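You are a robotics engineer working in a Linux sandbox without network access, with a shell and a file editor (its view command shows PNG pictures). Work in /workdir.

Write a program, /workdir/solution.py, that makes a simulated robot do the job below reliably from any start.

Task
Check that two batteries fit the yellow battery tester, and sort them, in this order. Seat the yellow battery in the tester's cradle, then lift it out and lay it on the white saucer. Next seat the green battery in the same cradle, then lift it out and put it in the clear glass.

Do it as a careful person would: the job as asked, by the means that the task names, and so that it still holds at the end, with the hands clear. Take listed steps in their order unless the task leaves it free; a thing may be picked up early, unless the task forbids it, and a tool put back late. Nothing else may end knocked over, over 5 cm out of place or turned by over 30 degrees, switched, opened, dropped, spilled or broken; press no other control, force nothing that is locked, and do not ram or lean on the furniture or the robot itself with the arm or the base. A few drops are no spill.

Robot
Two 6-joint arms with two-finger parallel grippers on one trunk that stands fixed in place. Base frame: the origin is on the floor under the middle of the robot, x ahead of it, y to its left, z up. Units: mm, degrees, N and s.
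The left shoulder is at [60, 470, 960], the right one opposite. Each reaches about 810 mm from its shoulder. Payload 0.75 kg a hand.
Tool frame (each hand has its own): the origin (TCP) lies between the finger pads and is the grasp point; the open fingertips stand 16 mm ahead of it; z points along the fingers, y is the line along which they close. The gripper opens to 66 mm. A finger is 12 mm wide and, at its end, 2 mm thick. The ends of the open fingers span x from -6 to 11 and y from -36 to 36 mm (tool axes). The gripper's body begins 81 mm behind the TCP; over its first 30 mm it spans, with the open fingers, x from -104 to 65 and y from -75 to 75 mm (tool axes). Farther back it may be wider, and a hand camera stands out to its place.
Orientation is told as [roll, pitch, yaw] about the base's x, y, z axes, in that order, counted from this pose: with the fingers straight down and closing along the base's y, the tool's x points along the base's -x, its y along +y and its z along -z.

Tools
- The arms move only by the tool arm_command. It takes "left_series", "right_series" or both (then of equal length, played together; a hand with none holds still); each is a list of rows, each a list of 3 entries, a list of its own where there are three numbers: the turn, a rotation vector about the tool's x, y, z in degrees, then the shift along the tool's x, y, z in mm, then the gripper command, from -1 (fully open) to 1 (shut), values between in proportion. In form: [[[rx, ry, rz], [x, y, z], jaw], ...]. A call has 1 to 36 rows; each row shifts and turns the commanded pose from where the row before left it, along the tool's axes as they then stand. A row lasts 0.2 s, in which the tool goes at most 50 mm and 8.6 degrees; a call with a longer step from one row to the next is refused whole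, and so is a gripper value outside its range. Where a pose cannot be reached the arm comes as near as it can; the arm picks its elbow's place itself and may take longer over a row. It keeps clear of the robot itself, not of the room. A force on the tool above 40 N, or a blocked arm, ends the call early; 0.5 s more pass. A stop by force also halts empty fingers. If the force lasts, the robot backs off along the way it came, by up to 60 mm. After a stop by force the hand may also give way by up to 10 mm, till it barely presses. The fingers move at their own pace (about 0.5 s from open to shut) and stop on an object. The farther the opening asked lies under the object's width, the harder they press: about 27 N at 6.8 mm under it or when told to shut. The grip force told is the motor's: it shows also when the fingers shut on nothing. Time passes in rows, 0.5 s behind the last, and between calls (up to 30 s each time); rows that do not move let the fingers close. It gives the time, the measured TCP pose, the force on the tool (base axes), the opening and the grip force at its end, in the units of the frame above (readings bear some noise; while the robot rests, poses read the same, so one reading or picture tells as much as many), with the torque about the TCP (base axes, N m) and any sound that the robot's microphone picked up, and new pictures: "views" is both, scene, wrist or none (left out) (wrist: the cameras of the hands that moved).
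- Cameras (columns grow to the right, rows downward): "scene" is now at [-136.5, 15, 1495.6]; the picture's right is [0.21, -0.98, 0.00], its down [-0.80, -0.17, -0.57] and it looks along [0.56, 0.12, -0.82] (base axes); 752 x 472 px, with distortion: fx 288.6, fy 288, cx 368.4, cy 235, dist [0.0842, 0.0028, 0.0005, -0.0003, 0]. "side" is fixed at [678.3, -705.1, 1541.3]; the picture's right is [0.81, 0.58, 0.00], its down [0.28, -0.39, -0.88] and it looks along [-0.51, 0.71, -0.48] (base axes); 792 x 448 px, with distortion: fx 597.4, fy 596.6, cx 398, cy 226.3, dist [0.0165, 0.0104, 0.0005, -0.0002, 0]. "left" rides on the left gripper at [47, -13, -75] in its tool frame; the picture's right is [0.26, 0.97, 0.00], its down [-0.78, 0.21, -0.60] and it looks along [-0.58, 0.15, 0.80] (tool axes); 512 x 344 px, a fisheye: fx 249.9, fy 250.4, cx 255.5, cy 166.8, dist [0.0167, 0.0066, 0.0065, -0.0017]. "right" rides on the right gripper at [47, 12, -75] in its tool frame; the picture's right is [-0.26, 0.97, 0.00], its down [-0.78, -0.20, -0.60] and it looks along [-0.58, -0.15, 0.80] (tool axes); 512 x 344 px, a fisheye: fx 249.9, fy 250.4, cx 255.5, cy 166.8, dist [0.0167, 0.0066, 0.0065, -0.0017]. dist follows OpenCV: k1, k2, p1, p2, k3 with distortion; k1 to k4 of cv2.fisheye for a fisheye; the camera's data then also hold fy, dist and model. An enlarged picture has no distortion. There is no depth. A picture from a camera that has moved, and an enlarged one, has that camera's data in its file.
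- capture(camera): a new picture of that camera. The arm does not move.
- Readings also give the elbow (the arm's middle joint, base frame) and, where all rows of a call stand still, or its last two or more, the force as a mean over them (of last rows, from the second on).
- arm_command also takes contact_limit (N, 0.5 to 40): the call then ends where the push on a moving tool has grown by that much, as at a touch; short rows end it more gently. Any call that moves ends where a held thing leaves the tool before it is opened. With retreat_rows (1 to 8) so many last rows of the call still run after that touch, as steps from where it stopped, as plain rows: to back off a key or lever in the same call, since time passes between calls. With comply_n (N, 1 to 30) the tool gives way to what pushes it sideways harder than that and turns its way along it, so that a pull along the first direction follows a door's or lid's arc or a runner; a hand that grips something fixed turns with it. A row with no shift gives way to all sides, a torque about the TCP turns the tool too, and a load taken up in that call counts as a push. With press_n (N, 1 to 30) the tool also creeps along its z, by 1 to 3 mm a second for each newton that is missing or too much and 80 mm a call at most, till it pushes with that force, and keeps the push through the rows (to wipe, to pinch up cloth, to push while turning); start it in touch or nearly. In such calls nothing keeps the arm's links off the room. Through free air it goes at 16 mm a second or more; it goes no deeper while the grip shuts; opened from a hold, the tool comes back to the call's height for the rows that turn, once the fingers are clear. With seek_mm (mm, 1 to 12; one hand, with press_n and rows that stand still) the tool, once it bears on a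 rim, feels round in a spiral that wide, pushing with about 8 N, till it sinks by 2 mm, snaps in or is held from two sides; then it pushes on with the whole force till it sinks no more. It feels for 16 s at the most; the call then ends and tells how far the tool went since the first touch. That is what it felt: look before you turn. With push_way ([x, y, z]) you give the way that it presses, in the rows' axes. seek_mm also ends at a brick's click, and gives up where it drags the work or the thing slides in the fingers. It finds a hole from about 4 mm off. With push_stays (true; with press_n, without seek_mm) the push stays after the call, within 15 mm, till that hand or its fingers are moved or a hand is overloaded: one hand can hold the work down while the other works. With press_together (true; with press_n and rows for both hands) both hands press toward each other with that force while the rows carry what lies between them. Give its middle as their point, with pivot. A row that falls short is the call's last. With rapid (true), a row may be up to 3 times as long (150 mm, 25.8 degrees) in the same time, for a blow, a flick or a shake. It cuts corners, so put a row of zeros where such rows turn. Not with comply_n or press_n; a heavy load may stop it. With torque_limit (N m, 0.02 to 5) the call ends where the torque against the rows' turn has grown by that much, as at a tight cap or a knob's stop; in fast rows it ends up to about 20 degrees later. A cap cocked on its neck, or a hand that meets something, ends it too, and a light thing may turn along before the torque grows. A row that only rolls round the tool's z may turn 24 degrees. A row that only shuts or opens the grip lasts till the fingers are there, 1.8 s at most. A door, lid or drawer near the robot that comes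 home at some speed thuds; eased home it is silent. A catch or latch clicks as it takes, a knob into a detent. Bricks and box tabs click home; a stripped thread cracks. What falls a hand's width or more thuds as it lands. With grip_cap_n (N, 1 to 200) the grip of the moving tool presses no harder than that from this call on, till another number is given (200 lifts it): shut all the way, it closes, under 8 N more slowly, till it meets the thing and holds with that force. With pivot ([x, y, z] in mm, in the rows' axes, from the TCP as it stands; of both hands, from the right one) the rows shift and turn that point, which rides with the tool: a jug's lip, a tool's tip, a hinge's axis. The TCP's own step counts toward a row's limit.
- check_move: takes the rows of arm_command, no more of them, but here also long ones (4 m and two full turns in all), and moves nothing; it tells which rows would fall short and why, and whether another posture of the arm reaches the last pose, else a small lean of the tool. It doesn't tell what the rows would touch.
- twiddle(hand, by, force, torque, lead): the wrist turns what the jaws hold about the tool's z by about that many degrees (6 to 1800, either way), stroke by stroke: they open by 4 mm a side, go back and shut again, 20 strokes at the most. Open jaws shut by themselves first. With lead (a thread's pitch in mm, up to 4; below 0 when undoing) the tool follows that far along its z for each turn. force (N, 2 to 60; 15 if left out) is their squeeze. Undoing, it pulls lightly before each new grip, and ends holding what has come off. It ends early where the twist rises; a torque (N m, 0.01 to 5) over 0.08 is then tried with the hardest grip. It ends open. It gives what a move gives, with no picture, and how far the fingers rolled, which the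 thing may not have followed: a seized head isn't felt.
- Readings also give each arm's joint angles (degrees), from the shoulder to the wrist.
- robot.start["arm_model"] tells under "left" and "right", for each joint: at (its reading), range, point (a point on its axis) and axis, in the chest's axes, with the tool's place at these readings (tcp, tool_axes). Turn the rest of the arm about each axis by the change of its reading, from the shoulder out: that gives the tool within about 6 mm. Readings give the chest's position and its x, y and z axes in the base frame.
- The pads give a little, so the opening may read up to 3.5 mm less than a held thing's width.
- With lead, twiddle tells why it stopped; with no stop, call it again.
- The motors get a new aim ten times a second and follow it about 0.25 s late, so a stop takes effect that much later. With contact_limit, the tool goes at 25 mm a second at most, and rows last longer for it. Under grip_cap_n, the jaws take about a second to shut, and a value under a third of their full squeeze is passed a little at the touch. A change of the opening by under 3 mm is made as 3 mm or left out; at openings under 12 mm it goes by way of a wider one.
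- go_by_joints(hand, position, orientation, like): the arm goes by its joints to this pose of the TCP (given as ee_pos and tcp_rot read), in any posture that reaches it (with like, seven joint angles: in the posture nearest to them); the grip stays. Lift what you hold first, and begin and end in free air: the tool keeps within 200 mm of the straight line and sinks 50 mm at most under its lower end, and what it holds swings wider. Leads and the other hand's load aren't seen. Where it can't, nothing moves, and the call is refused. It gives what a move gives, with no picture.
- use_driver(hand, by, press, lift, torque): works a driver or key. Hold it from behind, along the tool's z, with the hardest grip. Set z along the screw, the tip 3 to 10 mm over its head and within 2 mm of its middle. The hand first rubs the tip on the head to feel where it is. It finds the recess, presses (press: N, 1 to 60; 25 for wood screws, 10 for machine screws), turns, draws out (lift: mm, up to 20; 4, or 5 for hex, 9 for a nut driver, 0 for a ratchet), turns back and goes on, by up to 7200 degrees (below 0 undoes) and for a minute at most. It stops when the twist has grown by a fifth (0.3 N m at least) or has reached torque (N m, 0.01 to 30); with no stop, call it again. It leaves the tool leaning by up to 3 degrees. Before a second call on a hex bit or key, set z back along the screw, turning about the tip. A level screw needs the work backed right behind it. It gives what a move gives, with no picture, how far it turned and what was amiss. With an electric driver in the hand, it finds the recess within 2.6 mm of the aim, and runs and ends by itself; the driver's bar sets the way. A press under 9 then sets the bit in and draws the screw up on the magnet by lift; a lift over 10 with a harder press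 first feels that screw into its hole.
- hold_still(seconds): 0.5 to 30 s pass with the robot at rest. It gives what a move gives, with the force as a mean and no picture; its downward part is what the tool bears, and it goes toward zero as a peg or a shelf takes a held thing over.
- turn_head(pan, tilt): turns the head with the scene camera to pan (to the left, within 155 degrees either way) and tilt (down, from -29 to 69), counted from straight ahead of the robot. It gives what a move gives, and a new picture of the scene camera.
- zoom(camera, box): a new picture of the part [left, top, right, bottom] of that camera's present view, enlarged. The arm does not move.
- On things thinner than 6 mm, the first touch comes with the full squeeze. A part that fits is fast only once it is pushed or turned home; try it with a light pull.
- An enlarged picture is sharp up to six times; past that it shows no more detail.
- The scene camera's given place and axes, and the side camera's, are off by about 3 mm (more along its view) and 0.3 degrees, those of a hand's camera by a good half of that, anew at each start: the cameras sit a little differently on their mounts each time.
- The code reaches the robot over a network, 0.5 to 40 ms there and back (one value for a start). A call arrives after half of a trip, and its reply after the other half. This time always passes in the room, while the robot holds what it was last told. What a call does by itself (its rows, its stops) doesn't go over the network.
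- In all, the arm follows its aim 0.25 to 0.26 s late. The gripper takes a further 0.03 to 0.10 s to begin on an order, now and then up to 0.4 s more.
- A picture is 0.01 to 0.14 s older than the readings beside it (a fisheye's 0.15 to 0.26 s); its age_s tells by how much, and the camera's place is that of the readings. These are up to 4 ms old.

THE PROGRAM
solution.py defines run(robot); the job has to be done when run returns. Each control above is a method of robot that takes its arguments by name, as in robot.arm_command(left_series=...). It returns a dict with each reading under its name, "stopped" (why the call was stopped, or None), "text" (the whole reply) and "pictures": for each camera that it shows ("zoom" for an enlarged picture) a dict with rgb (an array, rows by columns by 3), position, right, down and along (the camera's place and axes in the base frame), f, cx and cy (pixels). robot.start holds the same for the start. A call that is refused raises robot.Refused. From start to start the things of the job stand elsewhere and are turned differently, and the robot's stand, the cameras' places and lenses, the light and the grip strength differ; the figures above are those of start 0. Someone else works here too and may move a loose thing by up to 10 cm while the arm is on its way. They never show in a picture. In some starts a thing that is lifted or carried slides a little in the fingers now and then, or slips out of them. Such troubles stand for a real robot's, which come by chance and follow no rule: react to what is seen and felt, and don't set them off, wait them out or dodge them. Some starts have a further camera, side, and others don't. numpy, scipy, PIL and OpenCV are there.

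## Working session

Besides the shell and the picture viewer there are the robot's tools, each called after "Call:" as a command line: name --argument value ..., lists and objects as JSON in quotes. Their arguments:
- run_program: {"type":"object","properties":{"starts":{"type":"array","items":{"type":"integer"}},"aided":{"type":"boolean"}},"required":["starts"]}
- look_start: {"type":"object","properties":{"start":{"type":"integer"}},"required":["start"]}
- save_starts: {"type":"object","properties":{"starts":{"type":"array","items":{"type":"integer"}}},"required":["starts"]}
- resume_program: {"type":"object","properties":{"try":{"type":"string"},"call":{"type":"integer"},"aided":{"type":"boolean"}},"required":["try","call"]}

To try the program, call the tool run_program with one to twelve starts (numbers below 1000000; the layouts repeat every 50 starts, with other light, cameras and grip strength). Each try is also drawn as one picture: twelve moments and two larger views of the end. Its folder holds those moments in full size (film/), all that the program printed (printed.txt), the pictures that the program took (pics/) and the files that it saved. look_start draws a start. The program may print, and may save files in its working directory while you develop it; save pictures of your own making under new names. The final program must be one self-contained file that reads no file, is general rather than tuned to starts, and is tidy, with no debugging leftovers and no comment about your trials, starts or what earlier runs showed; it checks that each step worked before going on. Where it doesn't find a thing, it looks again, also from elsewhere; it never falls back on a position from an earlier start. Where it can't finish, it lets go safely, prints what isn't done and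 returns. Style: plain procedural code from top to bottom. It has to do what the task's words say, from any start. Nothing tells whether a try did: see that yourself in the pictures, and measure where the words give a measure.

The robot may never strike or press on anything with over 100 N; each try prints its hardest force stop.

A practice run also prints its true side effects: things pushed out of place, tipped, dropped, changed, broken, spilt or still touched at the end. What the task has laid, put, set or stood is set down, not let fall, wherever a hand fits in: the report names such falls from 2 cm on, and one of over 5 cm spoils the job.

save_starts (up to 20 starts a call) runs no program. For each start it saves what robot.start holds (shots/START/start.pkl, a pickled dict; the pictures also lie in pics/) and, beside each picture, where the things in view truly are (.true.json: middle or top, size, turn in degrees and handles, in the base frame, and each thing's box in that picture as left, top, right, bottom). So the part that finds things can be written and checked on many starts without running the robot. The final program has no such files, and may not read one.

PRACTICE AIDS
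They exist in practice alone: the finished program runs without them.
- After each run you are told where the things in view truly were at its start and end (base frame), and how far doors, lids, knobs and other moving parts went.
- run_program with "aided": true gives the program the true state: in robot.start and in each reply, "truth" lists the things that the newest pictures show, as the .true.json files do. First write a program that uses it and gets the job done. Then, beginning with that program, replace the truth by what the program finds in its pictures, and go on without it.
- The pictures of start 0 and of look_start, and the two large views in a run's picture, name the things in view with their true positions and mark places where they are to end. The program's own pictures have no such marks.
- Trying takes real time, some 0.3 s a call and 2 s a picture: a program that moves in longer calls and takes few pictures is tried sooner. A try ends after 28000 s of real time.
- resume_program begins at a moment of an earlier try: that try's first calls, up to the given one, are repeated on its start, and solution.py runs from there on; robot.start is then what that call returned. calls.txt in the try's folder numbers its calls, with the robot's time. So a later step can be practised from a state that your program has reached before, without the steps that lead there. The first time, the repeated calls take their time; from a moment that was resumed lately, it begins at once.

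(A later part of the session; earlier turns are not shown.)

Call:
run_program --starts '[2534,2635,2736,2837]'

```text
start 2534: the program ran to its end; ended at 308 s after 214 calls; force stops 0; side effects: none; picture: runs/019_start2534/film.png
truly, at the start (base frame, mm): rechargeable battery middle [383.0, 14.0, 887.0], turned -108.0 degrees; battery tester cradle top [402.0, 100.0, 898.0], turned 0.0 degrees; saucer middle [326.0, -133.0, 889.0], turned 154.0 degrees; rechargeable battery middle [314.0, 110.0, 887.0], turned 180.0 degrees; water glass middle [425.0, 275.0, 926.0], turned 148.0 degrees; battery test button middle [442.0, 100.0, 900.0], slid to -0.0 (shut 0.0, open 2.0); battery tester middle [440.0, 100.0, 893.0], turned -90.0 degrees; encoder enter key middle [454.0, 393.0, 917.0], slid to -0.0 (shut 0.0, open 2.0); returned key card middle [328.0, 410.0, 880.0], turned -98.0 degrees; encoder nine key middle [477.0, 393.0, 917.0], slid to -0.0 (shut 0.0, open 2.0); encoder zero key middle [454.0, 418.0, 917.0], slid to -0.0 (shut 0.0, open 2.0); encoder six key middle [500.0, 393.0, 917.0], slid to -0.0 (shut 0.0, open 2.0); encoder eight key middle [477.0, 418.0, 917.0], slid to -0.0 (shut 0.0, open 2.0); encoder clear key middle [454.0, 443.0, 917.0], slid to -0.0 (shut 0.0, open 2.0); encoder five key middle [500.0, 418.0, 917.0], slid to -0.0 (shut 0.0, open 2.0); encoder three key middle [523.0, 393.0, 917.0], slid to -0.0 (shut 0.0, open 2.0)
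truly, at the end (base frame, mm): rechargeable battery middle [327.0, -139.0, 892.0], turned 179.0 degrees; battery tester cradle top [408.0, 98.0, 898.0], turned 0.0 degrees; saucer middle [326.0, -132.0, 889.0], turned 155.0 degrees; rechargeable battery middle [425.0, 275.0, 904.0], turned -90.0 degrees; water glass middle [425.0, 275.0, 926.0], turned 148.0 degrees; returned key card middle [328.0, 410.0, 880.0], turned -98.0 degrees; encoder enter key middle [454.0, 393.0, 917.0], slid to -0.0 (shut 0.0, open 2.0); encoder zero key middle [454.0, 418.0, 917.0], slid to -0.0 (shut 0.0, open 2.0); encoder nine key middle [477.0, 393.0, 917.0], slid to -0.0 (shut 0.0, open 2.0); encoder clear key middle [454.0, 443.0, 917.0], slid to -0.0 (shut 0.0, open 2.0); encoder eight key middle [477.0, 418.0, 917.0], slid to -0.0 (shut 0.0, open 2.0); encoder seven key middle [477.0, 443.0, 917.0], slid to -0.0 (shut 0.0, open 2.0); encoder six key middle [500.0, 393.0, 917.0], slid to -0.0 (shut 0.0, open 2.0); encoder five key middle [500.0, 418.0, 917.0], slid to -0.0 (shut 0.0, open 2.0); encoder four key middle [500.0, 443.0, 917.0], slid to -0.0 (shut 0.0, open 2.0); encoder three key middle [523.0, 393.0, 917.0], slid to -0.0 (shut 0.0, open 2.0)
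truly, parts that move: battery test button slides from 0 (shut) to 2 (open) mm: -0 at the start, -0 to -0 on the way, -0 at the end; encoder enter key slides from 0 (shut) to 2 (open) mm: -0 at the start, -0 to -0 on the way, -0 at the end; encoder nine key slides from 0 (shut) to 2 (open) mm: -0 at the start, -0 to -0 on the way, -0 at the end; encoder zero key slides from 0 (shut) to 2 (open) mm: -0 at the start, -0 to -0 on the way, -0 at the end; encoder six key slides from 0 (shut) to 2 (open) mm: -0 at the start, -0 to -0 on the way, -0 at the end; encoder eight key slides from 0 (shut) to 2 (open) mm: -0 at the start, -0 to -0 on the way, -0 at the end; encoder clear key slides from 0 (shut) to 2 (open) mm: -0 at the start, -0 to -0 on the way, -0 at the end; encoder five key slides from 0 (shut) to 2 (open) mm: -0 at the start, -0 to -0 on the way, -0 at the end
Trying again: the yellow battery slipped out of the fingers
Done

start 2635: the program ran to its end; ended at 278 s after 209 calls; force stops 0; side effects: none; picture: runs/019_start2635/film.png
truly, at the start (base frame, mm): rechargeable battery middle [229.0, 81.0, 887.0], turned 83.0 degrees; battery tester cradle top [352.0, 150.0, 898.0], turned 0.0 degrees; saucer middle [290.0, -118.0, 889.0], turned -20.0 degrees; rechargeable battery middle [327.0, 249.0, 887.0], turned -121.0 degrees; water glass middle [297.0, 334.0, 926.0], turned -63.0 degrees; encoder enter key middle [404.0, 443.0, 917.0], slid to -0.0 (shut 0.0, open 2.0); encoder zero key middle [404.0, 468.0, 917.0], slid to -0.0 (shut 0.0, open 2.0); encoder nine key middle [427.0, 443.0, 917.0], slid to -0.0 (shut 0.0, open 2.0); encoder eight key middle [427.0, 468.0, 917.0], slid to -0.0 (shut 0.0, open 2.0); encoder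 six key middle [450.0, 443.0, 917.0], slid to -0.0 (shut 0.0, open 2.0); encoder clear key middle [404.0, 493.0, 917.0], slid to -0.0 (shut 0.0, open 2.0); encoder five key middle [450.0, 468.0, 917.0], slid to -0.0 (shut 0.0, open 2.0); encoder seven key middle [427.0, 493.0, 917.0], slid to -0.0 (shut 0.0, open 2.0); returned key card middle [278.0, 460.0, 880.0], turned -98.0 degrees; encoder three key middle [473.0, 443.0, 917.0], slid to -0.0 (shut 0.0, open 2.0); encoder four key middle [450.0, 493.0, 917.0], slid to -0.0 (shut 0.0, open 2.0)
truly, at the end (base frame, mm): rechargeable battery middle [293.0, -123.0, 892.0], turned 0.0 degrees; battery tester cradle top [350.0, 149.0, 898.0], turned -1.0 degrees; saucer middle [292.0, -122.0, 889.0], turned -20.0 degrees; rechargeable battery middle [296.0, 334.0, 899.0], turned -126.0 degrees; water glass middle [297.0, 334.0, 926.0], turned -64.0 degrees; encoder enter key middle [404.0, 443.0, 917.0], slid to -0.0 (shut 0.0, open 2.0); encoder nine key middle [427.0, 443.0, 917.0], slid to -0.0 (shut 0.0, open 2.0); encoder zero key middle [404.0, 468.0, 917.0], slid to -0.0 (shut 0.0, open 2.0); encoder eight key middle [427.0, 468.0, 917.0], slid to -0.0 (shut 0.0, open 2.0); encoder six key middle [450.0, 443.0, 917.0], slid to -0.0 (shut 0.0, open 2.0); encoder clear key middle [404.0, 493.0, 917.0], slid to -0.0 (shut 0.0, open 2.0); returned key card middle [278.0, 460.0, 880.0], turned -98.0 degrees; encoder five key middle [450.0, 468.0, 917.0], slid to -0.0 (shut 0.0, open 2.0); encoder seven key middle [427.0, 493.0, 917.0], slid to -0.0 (shut 0.0, open 2.0); encoder three key middle [473.0, 443.0, 917.0], slid to -0.0 (shut 0.0, open 2.0); encoder four key middle [450.0, 493.0, 917.0], slid to -0.0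 (shut 0.0, open 2.0)
truly, parts that move: encoder enter key slides from 0 (shut) to 2 (open) mm: -0 at the start, -0 to -0 on the way, -0 at the end; encoder zero key slides from 0 (shut) to 2 (open) mm: -0 at the start, -0 to -0 on the way, -0 at the end; encoder nine key slides from 0 (shut) to 2 (open) mm: -0 at the start, -0 to -0 on the way, -0 at the end; encoder eight key slides from 0 (shut) to 2 (open) mm: -0 at the start, -0 to -0 on the way, -0 at the end; encoder six key slides from 0 (shut) to 2 (open) mm: -0 at the start, -0 to -0 on the way, -0 at the end; encoder clear key slides from 0 (shut) to 2 (open) mm: -0 at the start, -0 to -0 on the way, -0 at the end; encoder five key slides from 0 (shut) to 2 (open) mm: -0 at the start, -0 to -0 on the way, -0 at the end; encoder seven key slides from 0 (shut) to 2 (open) mm: -0 at the start, -0 to -0 on the way, -0 at the end
Trying again: the yellow battery was not where it had been seen
Trying again: the yellow battery slipped out of the fingers
Trying again: the saucer was not where it had been seen
Done

start 2736: the program ran to its end; ended at 282 s after 203 calls; force stops 0; side effects: none; picture: runs/019_start2736/film.png
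truly, at the start (base frame, mm): rechargeable battery middle [307.0, 15.0, 887.0], turned -10.0 degrees; battery tester cradle top [352.0, 150.0, 898.0], turned 0.0 degrees; saucer middle [400.0, -110.0, 889.0], turned 96.0 degrees; rechargeable battery middle [306.0, 247.0, 887.0], turned 88.0 degrees; water glass middle [399.0, 327.0, 926.0], turned 34.0 degrees; encoder enter key middle [404.0, 443.0, 917.0], slid to -0.0 (shut 0.0, open 2.0); battery test button middle [392.0, 150.0, 900.0], slid to -0.0 (shut 0.0, open 2.0); encoder nine key middle [427.0, 443.0, 917.0], slid to -0.0 (shut 0.0, open 2.0); encoder zero key middle [404.0, 468.0, 917.0], slid to -0.0 (shut 0.0, open 2.0); battery tester middle [390.0, 150.0, 893.0], turned -90.0 degrees; encoder six key middle [450.0, 443.0, 917.0], slid to -0.0 (shut 0.0, open 2.0); encoder eight key middle [427.0, 468.0, 917.0], slid to -0.0 (shut 0.0, open 2.0); returned key card middle [278.0, 460.0, 880.0], turned -98.0 degrees; encoder clear key middle [404.0, 493.0, 917.0], slid to -0.0 (shut 0.0, open 2.0); encoder three key middle [473.0, 443.0, 917.0], slid to -0.0 (shut 0.0, open 2.0); encoder five key middle [450.0, 468.0, 917.0], slid to -0.0 (shut 0.0, open 2.0)
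truly, at the end (base frame, mm): rechargeable battery middle [418.0, -140.0, 892.0], turned 32.0 degrees; battery tester cradle top [355.0, 150.0, 898.0], turned 0.0 degrees; saucer middle [402.0, -114.0, 889.0], turned 95.0 degrees; rechargeable battery middle [400.0, 327.0, 897.0], turned 138.0 degrees; water glass middle [399.0, 326.0, 926.0], turned 36.0 degrees; encoder enter key middle [404.0, 443.0, 917.0], slid to -0.0 (shut 0.0, open 2.0); encoder nine key middle [427.0, 443.0, 917.0], slid to -0.0 (shut 0.0, open 2.0); encoder zero key middle [404.0, 468.0, 917.0], slid to -0.0 (shut 0.0, open 2.0); encoder eight key middle [427.0, 468.0, 917.0], slid to -0.0 (shut 0.0, open 2.0); encoder six key middle [450.0, 443.0, 917.0], slid to -0.0 (shut 0.0, open 2.0); encoder clear key middle [404.0, 493.0, 917.0], slid to -0.0 (shut 0.0, open 2.0); returned key card middle [278.0, 460.0, 880.0], turned -98.0 degrees; encoder five key middle [450.0, 468.0, 917.0], slid to -0.0 (shut 0.0, open 2.0); encoder seven key middle [427.0, 493.0, 917.0], slid to -0.0 (shut 0.0, open 2.0); encoder three key middle [473.0, 443.0, 917.0], slid to -0.0 (shut 0.0, open 2.0); encoder four key middle [450.0, 493.0, 917.0], slid to -0.0 (shut 0.0, open 2.0)
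truly, parts that move: encoder enter key slides from 0 (shut) to 2 (open) mm: -0 at the start, -0 to -0 on the way, -0 at the end; battery test button slides from 0 (shut) to 2 (open) mm: -0 at the start, -0 to -0 on the way, -0 at the end; encoder nine key slides from 0 (shut) to 2 (open) mm: -0 at the start, -0 to -0 on the way, -0 at the end; encoder zero key slides from 0 (shut) to 2 (open) mm: -0 at the start, -0 to -0 on the way, -0 at the end; encoder six key slides from 0 (shut) to 2 (open) mm: -0 at the start, -0 to -0 on the way, -0 at the end; encoder eight key slides from 0 (shut) to 2 (open) mm: -0 at the start, -0 to -0 on the way, -0 at the end; encoder clear key slides from 0 (shut) to 2 (open) mm: -0 at the start, -0 to -0 on the way, -0 at the end; encoder three key slides from 0 (shut) to 2 (open) mm: -0 at the start, -0 to -0 on the way, -0 at the end
Done

start 2837: the program ran to its end; ended at 281 s after 193 calls; force stops 0; side effects: none; picture: runs/019_start2837/film.png
truly, at the start (base frame, mm): rechargeable battery middle [324.0, 179.0, 887.0], turned -47.0 degrees; battery tester cradle top [402.0, 150.0, 898.0], turned 0.0 degrees; saucer middle [462.0, -122.0, 889.0], turned -60.0 degrees; rechargeable battery middle [345.0, 253.0, 887.0], turned -91.0 degrees; water glass middle [453.0, 252.0, 926.0], turned 79.0 degrees; returned key card middle [328.0, 460.0, 880.0], turned -98.0 degrees; encoder enter key middle [454.0, 443.0, 917.0], slid to -0.0 (shut 0.0, open 2.0); encoder zero key middle [454.0, 468.0, 917.0], slid to -0.0 (shut 0.0, open 2.0); encoder nine key middle [477.0, 443.0, 917.0], slid to -0.0 (shut 0.0, open 2.0); battery test button middle [442.0, 150.0, 900.0], slid to -0.0 (shut 0.0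, open 2.0); encoder eight key middle [477.0, 468.0, 917.0], slid to -0.0 (shut 0.0, open 2.0); encoder clear key middle [454.0, 493.0, 917.0], slid to -0.0 (shut 0.0, open 2.0); encoder six key middle [500.0, 443.0, 917.0], slid to -0.0 (shut 0.0, open 2.0); battery tester middle [440.0, 150.0, 893.0], turned -90.0 degrees; encoder seven key middle [477.0, 493.0, 917.0], slid to -0.0 (shut 0.0, open 2.0); encoder five key middle [500.0, 468.0, 917.0], slid to -0.0 (shut 0.0, open 2.0)
truly, at the end (base frame, mm): rechargeable battery middle [478.0, -150.0, 892.0], turned 29.0 degrees; battery tester cradle top [398.0, 151.0, 898.0], turned -1.0 degrees; saucer middle [462.0, -122.0, 889.0], turned -60.0 degrees; rechargeable battery middle [452.0, 251.0, 899.0], turned -63.0 degrees; water glass middle [453.0, 252.0, 926.0], turned 79.0 degrees; encoder enter key middle [454.0, 443.0, 917.0], slid to -0.0 (shut 0.0, open 2.0); returned key card middle [328.0, 460.0, 880.0], turned -98.0 degrees; encoder zero key middle [454.0, 468.0, 917.0], slid to -0.0 (shut 0.0, open 2.0); encoder nine key middle [477.0, 443.0, 917.0], slid to -0.0 (shut 0.0, open 2.0); encoder clear key middle [454.0, 493.0, 917.0], slid to -0.0 (shut 0.0, open 2.0); encoder eight key middle [477.0, 468.0, 917.0], slid to -0.0 (shut 0.0, open 2.0); encoder six key middle [500.0, 443.0, 917.0], slid to -0.0 (shut 0.0, open 2.0); encoder seven key middle [477.0, 493.0, 917.0], slid to -0.0 (shut 0.0, open 2.0); encoder five key middle [500.0, 468.0, 917.0], slid to -0.0 (shut 0.0, open 2.0); encoder three key middle [523.0, 443.0, 917.0], slid to -0.0 (shut 0.0, open 2.0); encoder four key middle [500.0, 493.0, 917.0], slid to -0.0 (shut 0.0, open 2.0)
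truly, parts that move: encoder enter key slides from 0 (shut) to 2 (open) mm: -0 at the start, -0 to -0 on the way, -0 at the end; encoder zero key slides from 0 (shut) to 2 (open) mm: -0 at the start, -0 to -0 on the way, -0 at the end; encoder nine key slides from 0 (shut) to 2 (open) mm: -0 at the start, -0 to -0 on the way, -0 at the end; battery test button slides from 0 (shut) to 2 (open) mm: -0 at the start, -0 to -0 on the way, -0 at the end; encoder eight key slides from 0 (shut) to 2 (open) mm: -0 at the start, -0 to -0 on the way, -0 at the end; encoder clear key slides from 0 (shut) to 2 (open) mm: -0 at the start, -0 to -0 on the way, -0 at the end; encoder six key slides from 0 (shut) to 2 (open) mm: -0 at the start, -0 to -0 on the way, -0 at the end; encoder seven key slides from 0 (shut) to 2 (open) mm: -0 at the start, -0 to -0 on the way, -0 at the end
Done
```

```bash
cd /workdir && for s in 2534 2635; do echo == $s; grep -v '^    J' runs/019_start$s/log.txt | grep -v -E ' fingers (ok)|>> travel|glass' | sed -E 's/err \[.*//; s/the commanded pose is now the measured one//g' | cut -c1-190 | grep -B9 -A1 'Trying'; done; grep -E 'gap 0|RELEASE' -B1 runs/019_start{2736,2837}/log.txt -h | grep -E 'gap 0|RELEASE' | cut -c1-110; grep -h 'held moved' runs/01[89]*/log.txt | awk '{print $3}' | tr '\n' ' '
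```

```text
== 2534
  go [402.1 103.9 918.9] miss [-2.1  1.6  1. ] tilt [-6.2 -6.5  0.3] F 16 c47
  M28 left tester ok share 0.68 chi 3 d [ 0.1 -0.6 -0.4 -0.4 -0.1 -0.1] at [402.1 104.3 898. ] 
  go [402.1 104.1 918. ] miss [-0.8  1.7 -0.2] tilt [-5.7 -6.4  0.1] F 7 c49
  go [402.1 104.1 918.2] miss [-0.8  1.7  0. ] tilt [-5.7 -6.4  0.1] F 3 c50
  go [402.1 104.1 918.2] miss [-1.7  1.1  0.1] tilt [-5.9 -6.3  0.2] F 2 c51
  go [402.1 104.1 918.1] miss [-1.8  1.1 -0. ] tilt [-6.  -6.3 -0.1] F 2 c52
  go [402.1 104.1 903.9] miss [-1.2  1.1 -4.2] tilt [-5.1 -5.6 -0.1] F 21 c53
  gap 0 -> 12.6 F 32.9
  !! call 55 59.9 stopped in row 9 (left hand): the held thing left the tool;  ['stopped in row 9 (left hand): the held thing left the tool; '] [400.5, 99.4, 948.9] 0.0 [-0.6, 1.4, -0.5]
Trying again: the yellow battery slipped out of the fingers
>> recover ['left', 1] call 55
== 2635
  gap 27.0 -> 27.1 F 0.1
  M15 left yellow battery FAIL share 0.00 chi 0 d [-0.  0.  0.  0. -0. -0.] at [226.4  81.7 886.9] 
  M16 scene tester FAIL share 0.11 chi 0 d [ 0.8  0.1 -0.1 -0.  -0.  -0.2] at [351.  150.6 898. ] err 
>> search ['scene', 'tester'] call 25
  M17 scene yellow battery FAIL share 0.00 chi 0 d [ 0.  0.  0.  0.  0. -0.] at [226.4  81.7 886.9] err 
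  M18 left yellow battery FAIL share 0.00 chi 0 d [ 0.  0. -0.  0.  0.  0.] at [226.4  81.7 886.9] 
>> search ['scene', 'yellow battery'] call 28
>> search ['left', 'yellow battery'] call 29
  M19 left yellow battery ok share 0.78 chi 1 d [ 0.3 -0.1 -1.2  0.  -0.7 -0.5] at [292.1 148.6 886.9] 
Trying again: the yellow battery was not where it had been seen
>> recover ['left', 1] call 31
--
>> pick ['left', 'yellow battery', 0] call 59
  choose left [   0.    0. -100.] [ 48.1  19.1  91.4  -0.   69.5 -42. ] reach 464
  M37 left tester ok share 0.97 chi 6 d [ 1.1 -1.3 -0.9 -0.2 -0.2 -0.8] at [352.1 149.4 898.1] 
  go [352.1 149.3 918.9] miss [-1.4  0.7  1. ] tilt [-1.1 -1.1 -0.1] F 11 c61
  M39 left tester ok share 0.96 chi 3 d [-0.4 -0.4 -0.  -0.1 -0.3 -0.1] at [352.1 149.4 898.1] 
  go [352.1 149.3 917.9] miss [-0.6 -0.6  0.2] tilt [-0.7 -0.9 -0.1] F 2 c63
  go [352.1 149.3 903.9] miss [ 0.1  1.3 -3.3] tilt [-0.1 -0.3  0.1] F 7 c64
  gap 0 -> 12.5 F 33.4
  !! call 66 62.8 stopped in row 6 (left hand): the held thing left the tool;  ['stopped in row 6 (left hand): the held thing left the tool; '] [354.4, 152.2, 944.5] 0.0 [-2.6, 1.6, -0.8]
Trying again: the yellow battery slipped out of the fingers
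>> recover ['left', 1] call 66
--
  go [ 285.8 -119.6  902.7] miss [-1.  -0.5 -1.3] tilt [-1.2 -1.6 -0.4] F 11 c107
  go [ 285.8 -119.6  891.2] miss [-0.3 -0.6 -2.4] tilt [-0.4 -0.8 -0. ] F 15 c108
  go [ 285.8 -119.6  892.2] miss [-0.4 -0.6 -1.3] tilt [-0.4 -0.5  0.1] F 14 c109
  gap 0 -> 12.5 F 32.9
  go [ 286.2 -118.6  923.4] miss [-0.9 -0.4  2. ] tilt [-1.7 -2.4  0.1] F 8 c111
>> lay_on_saucer ['right', 'yellow battery'] call 111
  choose right [   0.    0. -100.] [56.7 17.  97.   0.  66.1 36.7] reach 444
  M66 right saucer FAIL share 0.33 chi 21 d [-1.  -2.   3.3 -2.4  0.5 -0.3] at [ 285.8 -121.5  879.8] 
  M67 scene saucer ok share 0.94 chi 2 d [ 1.8 -5.2  1.2 -0.2  0.2 -0.1] at [ 288.4 -126.9  879.8] err 
Trying again: the saucer was not where it had been seen
>> recover ['right', 1] call 114
  gap 0 -> 12.7 F 24.8
   RELEASE mid [350.1 148.1 910.4] low 903.3 axis [  -0. -100.    1.] toolz [  -0.   -6. -100.]
  gap 0 -> 12.7 F 25.2
   RELEASE mid [ 390.5 -101.8  898.4] low 890.8 axis [86. 51.  3.] toolz [ 29. -50. -82.]
  gap 0 -> 12.5 F 24.8
   RELEASE mid [ 396.8 -110.2  895.7] low 888.7 axis [86. 50. -0.] toolz [  -0.    0. -100.]
  gap 0 -> 12.5 F 25.0
   RELEASE mid [245.4   1.7 890.5] low 883.5 axis [64. 76.  0.] toolz [   0.    0. -100.]
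  gap 0 -> 12.7 F 25.1
   RELEASE mid [ 399.  -115.4  901.2] low 894.1 axis [86. 51. -1.] toolz [ 32. -56. -77.]
  gap 0 -> 12.7 F 25.0
   RELEASE mid [355.7 148.8 907.2] low 900.2 axis [  0. 100.  -0.] toolz [  -0.   -0. -100.]
  gap 0 -> 12.7 F 25.3
   RELEASE mid [399.  324.5 929.1] low 906.2 axis [-50.  48. -72.] toolz [ 15. -17. -97.]
  gap 0 -> 12.6 F 33.1
   RELEASE mid [401.9 155.4 910.4] low 903.2 axis [   1. -100.    1.] toolz [   0.    5. -100.]
  gap 0 -> 12.6 F 33.4
   RELEASE mid [ 455.5 -110.4  898.4] low 890.6 axis [86. 50.  3.] toolz [ 37. -53. -76.]
  gap 0 -> 12.6 F 32.7
   RELEASE mid [ 457.4 -122.1  894. ] low 886.9 axis [86. 50.  1.] toolz [  -0.   -1. -100.]
  gap 0 -> 12.8 F 33.3
   RELEASE mid [285.8 -19.8 887.4] low 880.4 axis [51. 86. -0.] toolz [  -0.    0. -100.]
  gap 0 -> 12.8 F 33.0
   RELEASE mid [ 457.4 -121.3  899.6] low 891.7 axis [86. 51.  4.] toolz [ 39. -59. -71.]
  gap 0 -> 12.8 F 33.3
   RELEASE mid [396.8 152.2 906.4] low 899.4 axis [  0. 100.  -0.] toolz [   0.   -1. -100.]
  gap 0 -> 12.4 F 32.4
   RELEASE mid [449.4 253.6 932.6] low 911.7 axis [-40.  68. -62.] toolz [ 10. -20. -97.]
0.0 0.0 2.5 0.0 1.0 0.0 1.6 0.0 1.4 0.0 2.1 0.0 1.3 0.0 0.0 0.0 
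```

```bash
cd /workdir && ls && wc -l core.py && sed -n 1,420p core.py
```

```text
an1.py
an2.py
an3.py
an4.py
an5.py
ba.py
carve.py
core.py
core_016.py
core_018.py
core_v1.py
core_v2.py
dev.py
e1.py
e2.py
e3.py
e4.py
e5.py
e6.py
ed.py
exp1.py
exp2.py
exp3.py
fake.py
fake2.py
fing.py
fits.pkl
held.pkl
held.py
lg.py
lib0.py
m.py
mont.py
mv.py
o1
o2
ov.py
pics
rect.py
rep.py
runs
seatpic.py
sh.py
sh.sh
shots
solution.py
start0
summ.py
t1.py
t2.py
t3.py
t4.py
t5.py
t6.py
t7.py
tr.py
v
vis0.py
1202 core.py
"""Seat two batteries in the tester in turn, then put the yellow one on the saucer and the green one in the glass.

The head camera finds the things. Their outlines are then fitted in enlarged pictures, and one Kalman filter keeps
their poses together with the errors of the joints and of the cameras' mounts. Lengths are in mm, angles in degrees,
and a pose is a 4 x 4 matrix.
"""
from itertools import product
from types import SimpleNamespace

import cv2
import numpy as np
from numpy.linalg import inv, norm
from scipy.ndimage import map_coordinates
from scipy.spatial.transform import Rotation

HANDS = ("left", "right")
BATTERIES = ("yellow battery", "green battery")
THINGS = ("tester", "saucer", "glass") + BATTERIES
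STATES = HANDS + THINGS + ("scene camera", "left camera", "right camera")
JOINTS = [0, 1, 3, 4, 5, 6]
ELBOW, WRIST = 2, 4

COUNTER = 880.0
SEARCH_AREA = ((160, 620), (-340, 560))
# Where the left hand goes to look round: x, y, height over the counter and heading.
LOOKOUTS = ((310, 110, 200, -90), (310, 30, 140, -100), (330, 300, 190, -150), (310, 420, 170, -70))
BATTERY_RADIUS, BATTERY_HALF = 6.9, 24.2
GLASS_HEIGHT, GLASS_FLOOR, GLASS_RIM, GLASS_FLOOR_RADIUS, GLASS_WALL = 92.0, 12.0, 33.6, 25.5, 3.6
SAUCER_RADII, SAUCER_HEIGHTS = (0, 36, 48, 70), (5, 5, 15, 18)

# The tester's parts about the middle of the cradle's floor: middle, half size, rounding, edge directions, yellow or not.
TESTER_PARTS = (
    ((37.9, 0, -9), (60, 45, 9), 4.9, (0, 1), 1),
    ((12, 0, 2.1), (2, 26, 2.1), 1.5, (1,), -1),
    ((-12, 0, 2.1), (2, 26, 2.1), 1.5, (1,), -1),
    ((0, 30.9, 7), (14, 3, 0.1), 0, (0,), -1),
    ((0, -30.9, 7), (14, 3, 0.1), 0, (0,), -1),
    ((40, 0, 1.9), (8, 17, 1.9), 1, (0, 1), -1),
    ((75, 0, 0.2), (12, 32, 0.1), 0, (0, 1), -1),
)
TESTER_BODY = np.array([(x, y, z) for z in (-18, 2.5) for y in (-45, 45) for x in (-22.1, 97.9)])
TESTER_HEIGHT, RAIL_HEIGHT = 18.0, 4.8

# Sections of a finger in the tool frame: z, x from and to, y from and to (counted from half the opening).
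FINGER = ((16, -1.3, 8.6, -0.15, 1.5), (-28, -17.5, 17.2, 4.3, 21.3), (-39, -22, 20, 5, 25), (-46, -31, 31, 4, 26),
          (-58, -30, 30, 4, 26))
# Boxes round the rail, the two camera housings and the wrist, in the tool frame.
HAND_BODY = (((-32, -78, -100), (14, 78, -76)), ((-108, -24, -135), (-55, 24, -92)), ((44, -24, -94), (66, 24, -72)),
             ((-40, -28, -200), (22, 28, -100)))
LINK_RADIUS = 20.0
GRIP_POINT = np.array([3.5, 0, 12])
FINGERS_DOWN = np.diag([-1.0, 1, -1, 1])
APPROACH_GAP, CRADLE_GAP, RELEASE_GAP = 27.0, 23.0, 18.5
EASY_REACH, FULL_REACH, LEANING_REACH, WRIST_LIMIT = 552.0, 596.0, 612.0, 120.0
FRICTION = np.array([0.15, 1.1, 0.35, 0.1, 0.2, 0.15])
LEAST_STEP = np.array([0.05, 0.1, 0.2, 0.1, 0.08, 0.2])
JOINT_DOUBT = np.array([1.2, 1, 1, 2.5, 2, 2.5])
NUDGE = (2, 2, 0, 0, 0, 1.5)
ATTEMPTS = 14


# ---------------------------------------------------------------- geometry

def pose(shift=(0, 0, 0), turn=(0, 0, 0)):
    matrix = np.eye(4)
    matrix[:3, :3] = cv2.Rodrigues(np.radians(np.array(turn, float)))[0]
    matrix[:3, 3] = shift
    return matrix


def twist(matrix):
    """Shift and rotation vector of a pose."""
    return np.r_[matrix[:3, 3], Rotation.from_matrix(matrix[:3, :3]).as_rotvec(degrees=True)]


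def apply(matrix, points):
    return np.asarray(points, float) @ matrix[:3, :3].T + matrix[:3, 3]


def unit(vectors):
    return vectors / (norm(vectors, axis=-1, keepdims=True) + 1e-12)


def raised(matrix, height):
    return pose((0, 0, height)) @ matrix


def box_corners(low, high):
    return np.array([(x, y, z) for z in (low[2], high[2]) for y in (low[1], high[1]) for x in (low[0], high[0])], float)


def fill(corners, counts):
    """A grid of points through the solid with these eight corners."""
    x, y, z = (np.linspace((1, 0), (0, 1), count) for count in counts)
    return np.einsum("ak,bj,ci,kjid->abcd", z, y, x, corners.reshape(2, 2, 2, 3)).reshape(-1, 3)


def finger_solids(gap, sections=FINGER):
    return [np.array([(x, side * (gap / 2 + y), z) for z, *bounds in pair for y in bounds[2:] for x in bounds[:2]])
            for pair in zip(sections, sections[1:]) for side in (1, -1)]


def hand_points(gap):
    fingers = finger_solids(gap)
    return np.vstack([fill(solid, (3, 2, 30)) for solid in fingers[:2]] + [fill(solid, (3, 2, 3)) for solid in fingers[2:]]
                     + [fill(box_corners(*box), (3, 7, 3)) for box in HAND_BODY])


def battery_points():
    angles = np.radians(np.arange(0, 360, 30))
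    return np.array([(x, 7 * np.cos(a), 7 * np.sin(a)) for x in (-25, 0, 25) for a in angles])


# ---------------------------------------------------------------- outlines: points and outward normals, seen from an eye

def solid_outline(corners, rounding, directions, eye):
    points, normals = [], []
    for direction, index in product(directions, range(8)):
        if index >> direction & 1:
            continue
        first, last = corners[index], corners[index | 1 << direction]
        normal = unit(np.cross(last - first, first - eye))
        depths = (corners - first) @ normal
        if depths.max() > 1e-6 and depths.min() < -1e-6:
            continue
        normal = -normal * np.sign(depths.sum())
        inset = 1.3 * unit(last - first)
        edge = np.linspace(first + inset, last - inset, int(norm(last - first) / 2.4))
        points.append(edge + rounding * normal)
        normals.append(np.tile(normal, (len(edge), 1)))
    return np.vstack(points), np.vstack(normals)


def ring_outline(radius, height, thickness, sides, eye):
    angles = np.radians(np.arange(0, 360, 5))
    radial = np.c_[np.cos(angles), np.sin(angles), 0 * angles]
    circle = radius * radial + (0, 0, height)
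    normals = unit(np.cross(circle - eye, np.cross((0, 0, 1), radial)))
    return [(circle + side * thickness / 2 * normals, side * normals) for side in sides]


def battery_outline(eye):
    axis = np.array([1.0, 0, 0])
    toward = unit(eye * (0, 1, 1))
    across = np.cross(axis, toward)
    grazing = np.arccos(min(1, BATTERY_RADIUS / norm(eye[1:])))
    pieces = []
    for side in (1, -1):
        normal = np.cos(grazing) * toward + side * np.sin(grazing) * across
        line = np.outer(np.linspace(2 - BATTERY_HALF, BATTERY_HALF - 2, 20), axis)
        pieces.append((line + BATTERY_RADIUS * normal, np.tile(normal, (20, 1))))
        angles = np.linspace(-1.1, 1.1, 10) + (np.pi if side * eye[0] > BATTERY_HALF else 0)
        radial = np.outer(np.cos(angles), toward) + np.outer(np.sin(angles), across)
        arc = side * BATTERY_HALF * axis + (BATTERY_RADIUS - 0.3) * radial
        normals = unit(np.cross(np.cross(axis, radial), arc - eye))
        pieces.append((arc, normals * np.sign(side * normals[:, :1])))
    return pieces


def outline(name, eye, gap=0):
    if name == "tester":
        pieces = []
        for middle, half, rounding, directions, sign in TESTER_PARTS:
            inner = np.array(half) - rounding
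            points, normals = solid_outline(box_corners(middle - inner, middle + inner), rounding, directions, eye)
            pieces.append((points, sign * normals))
    elif name == "glass":
        pieces = ring_outline(GLASS_RIM, GLASS_HEIGHT - 0.8, GLASS_WALL, (1, -1), eye)
    elif name == "saucer":
        pieces = ring_outline(SAUCER_RADII[-1] - 0.7, SAUCER_HEIGHTS[-1] - 1, 2, (1,), eye)
    elif name == "fingers":
        pieces = [solid_outline(solid, 0, (0, 2), eye) for solid in finger_solids(gap, FINGER[:2])]
        pieces = [(points[points[:, 2] > -20], normals[points[:, 2] > -20]) for points, normals in pieces]
    else:
        pieces = battery_outline(eye)
    return np.vstack([points for points, _ in pieces]), np.vstack([normals for _, normals in pieces])


# ---------------------------------------------------------------- pictures

def told_pose(picture):
    matrix = pose(picture["position"])
    matrix[:3, :3] = Rotation.from_matrix(np.c_[picture["right"], picture["down"], picture["along"]]).as_matrix()
    return matrix


def pixels(picture, points):
    """Where points that are given in the camera's frame show in its picture."""
    flat = points[:, :2] / np.maximum(points[:, 2:], 1)
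    radius = norm(flat, axis=1, keepdims=True) + 1e-9
    if picture.get("model") == "fisheye":
        angle = np.arctan(radius)
        flat = flat * angle / radius * np.polyval([*picture["dist"][::-1], 1], angle ** 2)
    elif picture.get("model") == "radial":
        flat = flat * np.polyval([picture["dist"][1], picture["dist"][0], 1], radius ** 2)
    return flat * (picture["f"], picture.get("fy", picture["f"])) + (picture["cx"], picture["cy"])


def sample(image, places, outside=np.nan):
    return map_coordinates(image, [places[..., 1], places[..., 0]], order=1, cval=outside)


def log_colours(rgb):
    return np.log(cv2.GaussianBlur(rgb.astype(np.float32), (0, 0), 0.7) + 5)


def likeness(rgb, name, scale):
    """How much each pixel looks like the thing: about 1 on it and 0 round it. The scale is in pixels to a millimetre."""
    red, green, blue = cv2.split(log_colours(rgb))
    if name in ("tester", "yellow battery"):
        return np.clip(np.minimum((green - blue - 0.4) / 0.6, (0.56 - red + green) / 0.12), 0, 1.1)
    if name == "green battery":
        return np.clip(np.minimum((green - red + 0.15) / 0.6, (green - blue + 0.05) / 0.2), 0, 1)
    if name == "fingers":
        return np.clip((np.log(130) - red) / 0.8, 0, 1)
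    pale = np.clip(1.2 - abs(blue - red + 0.1) / 0.5, 0, 1) * np.clip((red - np.log(45)) / 0.6, 0, 1)
    if name == "saucer":
        return pale
    width = int(7 * scale) | 1
    ridge = cv2.morphologyEx(blue, cv2.MORPH_TOPHAT, np.ones((width, width)))
    return np.clip((ridge - 0.03) / 0.2, 0, 1) * np.minimum(1.5 * pale, 1)


def drawn_outline(picture, view, name, gap):
    """The outline's points, their pixels, their normals in the picture and the pixels to a millimetre."""
    points, normals = outline(name, inv(view)[:3, 3], gap)
    places = pixels(picture, apply(view, points))
    outward = pixels(picture, apply(view, points + normals)) - places
    return points, places, unit(outward), np.median(norm(outward, axis=1))


def slide_outline(picture, colour, view, name, gap, span):
    """The view, shifted across the line of sight to where the outline matches best."""
    points, places, outward, scale = drawn_outline(picture, view, name, gap)
    steps = np.linspace(-span, span, 2 * int(span) + 1) * scale
    shifts = np.array(list(product(steps, steps)))[:, None]
    contrast = sample(colour, places - 1.7 * scale * outward + shifts) - sample(colour, places + 1.7 * scale * outward + shifts)
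    shift = shifts[np.nan_to_num(contrast).sum(axis=1).argmax(), 0]
    middle = apply(view, points.mean(axis=0))
    ways = unit(np.array([np.cross((0, 1, 0), middle), np.cross(middle, (1, 0, 0))]))
    rates = pixels(picture, middle + ways) - pixels(picture, middle[None])
    return pose(np.linalg.solve(rates.T, shift) @ ways) @ view


def find_edges(colour, channels, places, outward, reach):
    """How far out from each place the thing's colour ends, and whether it does."""
    steps = np.arange(-reach - 2, reach + 2.01, 0.5)
    lines = places[:, None] + steps[:, None] * outward[:, None]
    profile = sample(colour, lines)
    drop = np.nan_to_num(profile[:, :-8] - profile[:, 8:])
    steep = np.nan_to_num(profile[:, 3:-5] - profile[:, 5:-3])
    best = ((drop + steep) * (1 - 0.4 * abs(steps[4:-4]) / reach)).argmax(axis=1)
    rows = np.arange(len(places))
    shades = np.stack([sample(channel, lines, 0) for channel in channels], axis=-1)
    change = np.einsum("ijk,ik->ij", np.diff(shades, axis=1), shades[rows, best + 8] - shades[rows, best])
    between = steps[:-1] + 0.25
    near = abs(between - steps[best + 4][:, None]) < 2.3
    weights = np.maximum(change, 0) * np.maximum(np.nan_to_num(-np.diff(profile)), 0) ** 2 * near + 1e-9
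    return weights @ between / weights.sum(axis=1), drop[rows, best] > 0.22


def fit_outline(picture, colour, expected, spread, name, gap, least_shown):
    """Fit the thing's pose near the expected view: its change, the covariance left and the share of edges that agree."""
    span = np.clip(4 * np.sqrt(np.linalg.eigvalsh(spread[:3, :3])[-1]), 4, 25)
    change = np.r_[twist(inv(expected) @ slide_outline(picture, colour, expected, name, gap, span)), 0]
    channels = cv2.split(cv2.GaussianBlur(picture["rgb"].astype(np.float32), (0, 0), 0.6))
    # The seventh unknown is how far blur puts all edges out of place.
    prior = np.diag([0.0] * 6 + [4.0])
    prior[:6, :6] = inv(spread)
    for reach in (3, 2, 1.2, 0.8, 0.8):
        points, places, outward, scale = drawn_outline(picture, expected @ pose(change[:3], change[3:6]), name, gap)
        reach = max(2.5, round(reach * scale))
        offsets, found = find_edges(colour, channels, places, outward, reach)
        for _ in range(3):
            trials = change + np.vstack([np.zeros(7), 0.01 * np.eye(7)])
            misses = np.array([((pixels(picture, apply(expected @ pose(trial[:3], trial[3:6]), points)) - places)
                                * outward).sum(axis=1) + trial[6] - offsets for trial in trials])
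            slopes = 100 * (misses[1:] - misses[0])
            weights = found / (1 + (5 * misses[0] / reach) ** 2)
            information = slopes * weights @ slopes.T + prior
            change = change - np.linalg.solve(information, slopes @ (weights * misses[0]) + prior @ change)
    agree = found & (abs(misses[0]) < max(1.2, 0.45 * scale))
    shown = np.isfinite(sample(colour, places + 2 * outward) + sample(colour, places - 2 * outward))
    return change[:6], inv(information)[:6, :6], agree.sum() / max(shown.sum(), least_shown * len(points))


# ---------------------------------------------------------------- the arms' kinematics

def chain(model, joints):
    """The tool's pose in the chest's frame, and a point on each joint's axis with its direction."""
    moved, points, axes = np.eye(4), [], []
    for index, angle in zip(JOINTS, joints):
        axis, point = unit(np.array(model["axis"][index])), np.array(model["point"][index])
        points.append(apply(moved, point))
        axes.append(moved[:3, :3] @ axis)
        turn = pose(turn=axis * (angle - model["at"][index]))
        turn[:3, 3] = point - turn[:3, :3] @ point
        moved = moved @ turn
    return moved, np.array(points), np.array(axes)


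def forward(arm, joints):
    return arm.chest @ chain(arm.model, joints)[0] @ arm.tool


def stretch(arm, target):
    """The way from the shoulder to the wrist."""
    return apply(target, arm.wrist) - arm.shoulder


def inverse(arm, target, guess, locked=()):
    """The joint angles near the guess for a tool pose, or for the nearest pose within reach.

    Locked joints keep their angles, and the tool leans instead.
    """
    way = stretch(arm, target)
    joints, target = np.array(guess, float), inv(arm.chest) @ pose(unit(way) * min(0, FULL_REACH - norm(way))) @ target
    lever = 20 if locked else 200
    for _ in range(40):
        moved, points, axes = chain(arm.model, joints)
        tool = moved @ arm.tool
        error = np.r_[target[:3, 3] - tool[:3, 3], lever * np.radians(twist(target @ inv(tool))[3:])]
        slopes = np.c_[np.cross(axes, tool[:3, 3] - points), lever * axes]
        slopes[list(locked)] = 0
        step = np.degrees(np.linalg.solve(slopes @ slopes.T + 4 * np.eye(6), slopes @ error))
        joints += step / max(1, abs(step).max() / 25)
        joints[ELBOW] = max(joints[ELBOW], 18)
        if abs(step).max() < 0.05:
            break
    return joints


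def posture(arm, target):
    """The true joint angles for a tool pose, with the elbow up and the forearm untwisted."""
    moved, points, axes = chain(arm.model, (0, 20, 70, 0, 80, 0))
    outward = target[:3, 3] - apply(arm.chest, points[1])
    waist = np.degrees(np.arctan2(outward[1], outward[0])) * np.sign(axes[0, 2])
    joints = np.array([waist, 20, 70, 0, 80, 0])
    turn = inv(forward(arm, joints)) @ target
    joints[5] = np.degrees(np.arctan2(turn[1, 0], turn[0, 0])) * np.sign(axes[5] @ (moved @ arm.tool)[:3, 2])
    joints = inverse(arm, target, joints)
    joints[5] = (joints[5] + 180) % 360 - 180
    return joints


def read_pose(reply, hand):
    matrix = pose(reply[hand + "_ee_pos"])
    matrix[:3, :3] = Rotation.from_euler("xyz", reply[hand + "_tcp_rot"], degrees=True).as_matrix()
    return matrix @ FINGERS_DOWN


# ---------------------------------------------------------------- what is known of the arms, the cameras and the things

def slot(name):
    return slice(6 * STATES.index(name), 6 * STATES.index(name) + 6)


def doubt(world, name, deviations):
    world.covariance[slot(name), slot(name)] += np.diag(np.square(deviations))


def assume(world, name, frame, deviations):
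    world.frames[name] = frame
    world.covariance[slot(name), :] = world.covariance[:, slot(name)] = 0
    doubt(world, name, deviations)


def new_world(robot):
    start = robot.start
    world = SimpleNamespace(robot=robot, arms={}, frames={}, holder={}, tested=set(), dropped=set(), just_seen=set(),
                            bare_tester=None, lenses=dict(start["pictures"]), covariance=np.zeros([6 * len(STATES)] * 2))
    for hand in HANDS:
        model = start["arm_model"][hand]
        arm = SimpleNamespace(model=model, chest=pose(start["chest position"]), tool=pose(model["tcp"]),
                              errors=np.zeros(6), sag=np.zeros(6), chosen=[], troublesome=[],
                              gap=start[hand + "_finger_gap"], asked_gap=start[hand + "_finger_gap"])
        arm.tool[:3, :3] = Rotation.from_matrix(np.array(model["tool_axes"]).T).as_matrix()
        arm.shoulder = apply(arm.chest, model["point"][1])
        arm.wrist = apply(inv(arm.tool), model["point"][5])
        arm.joints = inverse(arm, read_pose(start, hand), np.array(start[hand + "_joint angles"])[JOINTS])
        arm.aim = arm.joints.copy()
        world.arms[hand] = arm
        doubt(world, hand, JOINT_DOUBT)
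        mount = inv(read_pose(start, hand)) @ told_pose(start["pictures"][hand])
        assume(world, hand + " camera", mount, (2, 2, 3, 0.2, 0.2, 0.2))
    return world


def tool_pose(world, hand, change=0):
    arm = world.arms[hand]
    return forward(arm, arm.joints + arm.errors + change)


def frame_of(world, name, change):
    return world.frames[name] @ pose(*change[slot(name)].reshape(2, 3))


def camera_pose(world, camera, change):
    mount = told_pose(world.lenses[camera]) if camera == "scene" else tool_pose(world, camera, change[slot(camera)])
    return mount @ frame_of(world, camera + " camera", change)


def view_of(world, camera, name, change=np.zeros(6 * len(STATES))):
    """The thing's pose in the camera's frame, if the estimate were changed by so much."""
    if name == "fingers":
        return inv(frame_of(world, camera + " camera", change))
    view = inv(camera_pose(world, camera, change))
    return view if name == "room" else view @ frame_of(world, name, change)


def silhouette(picture, solids):
    """The pixels that these convex solids cover; their corners are given in the camera's frame."""
    mask = np.zeros(picture["rgb"].shape[:2], np.uint8)
    for solid in solids:
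        if solid[:, 2].min() > 1:
            cv2.fillConvexPoly(mask, cv2.convexHull(np.round(pixels(picture, solid)).astype(np.int32)), 1)
    return cv2.dilate(mask, np.ones((5, 5))) > 0


def hidden_pixels(world, picture, camera, name):
```

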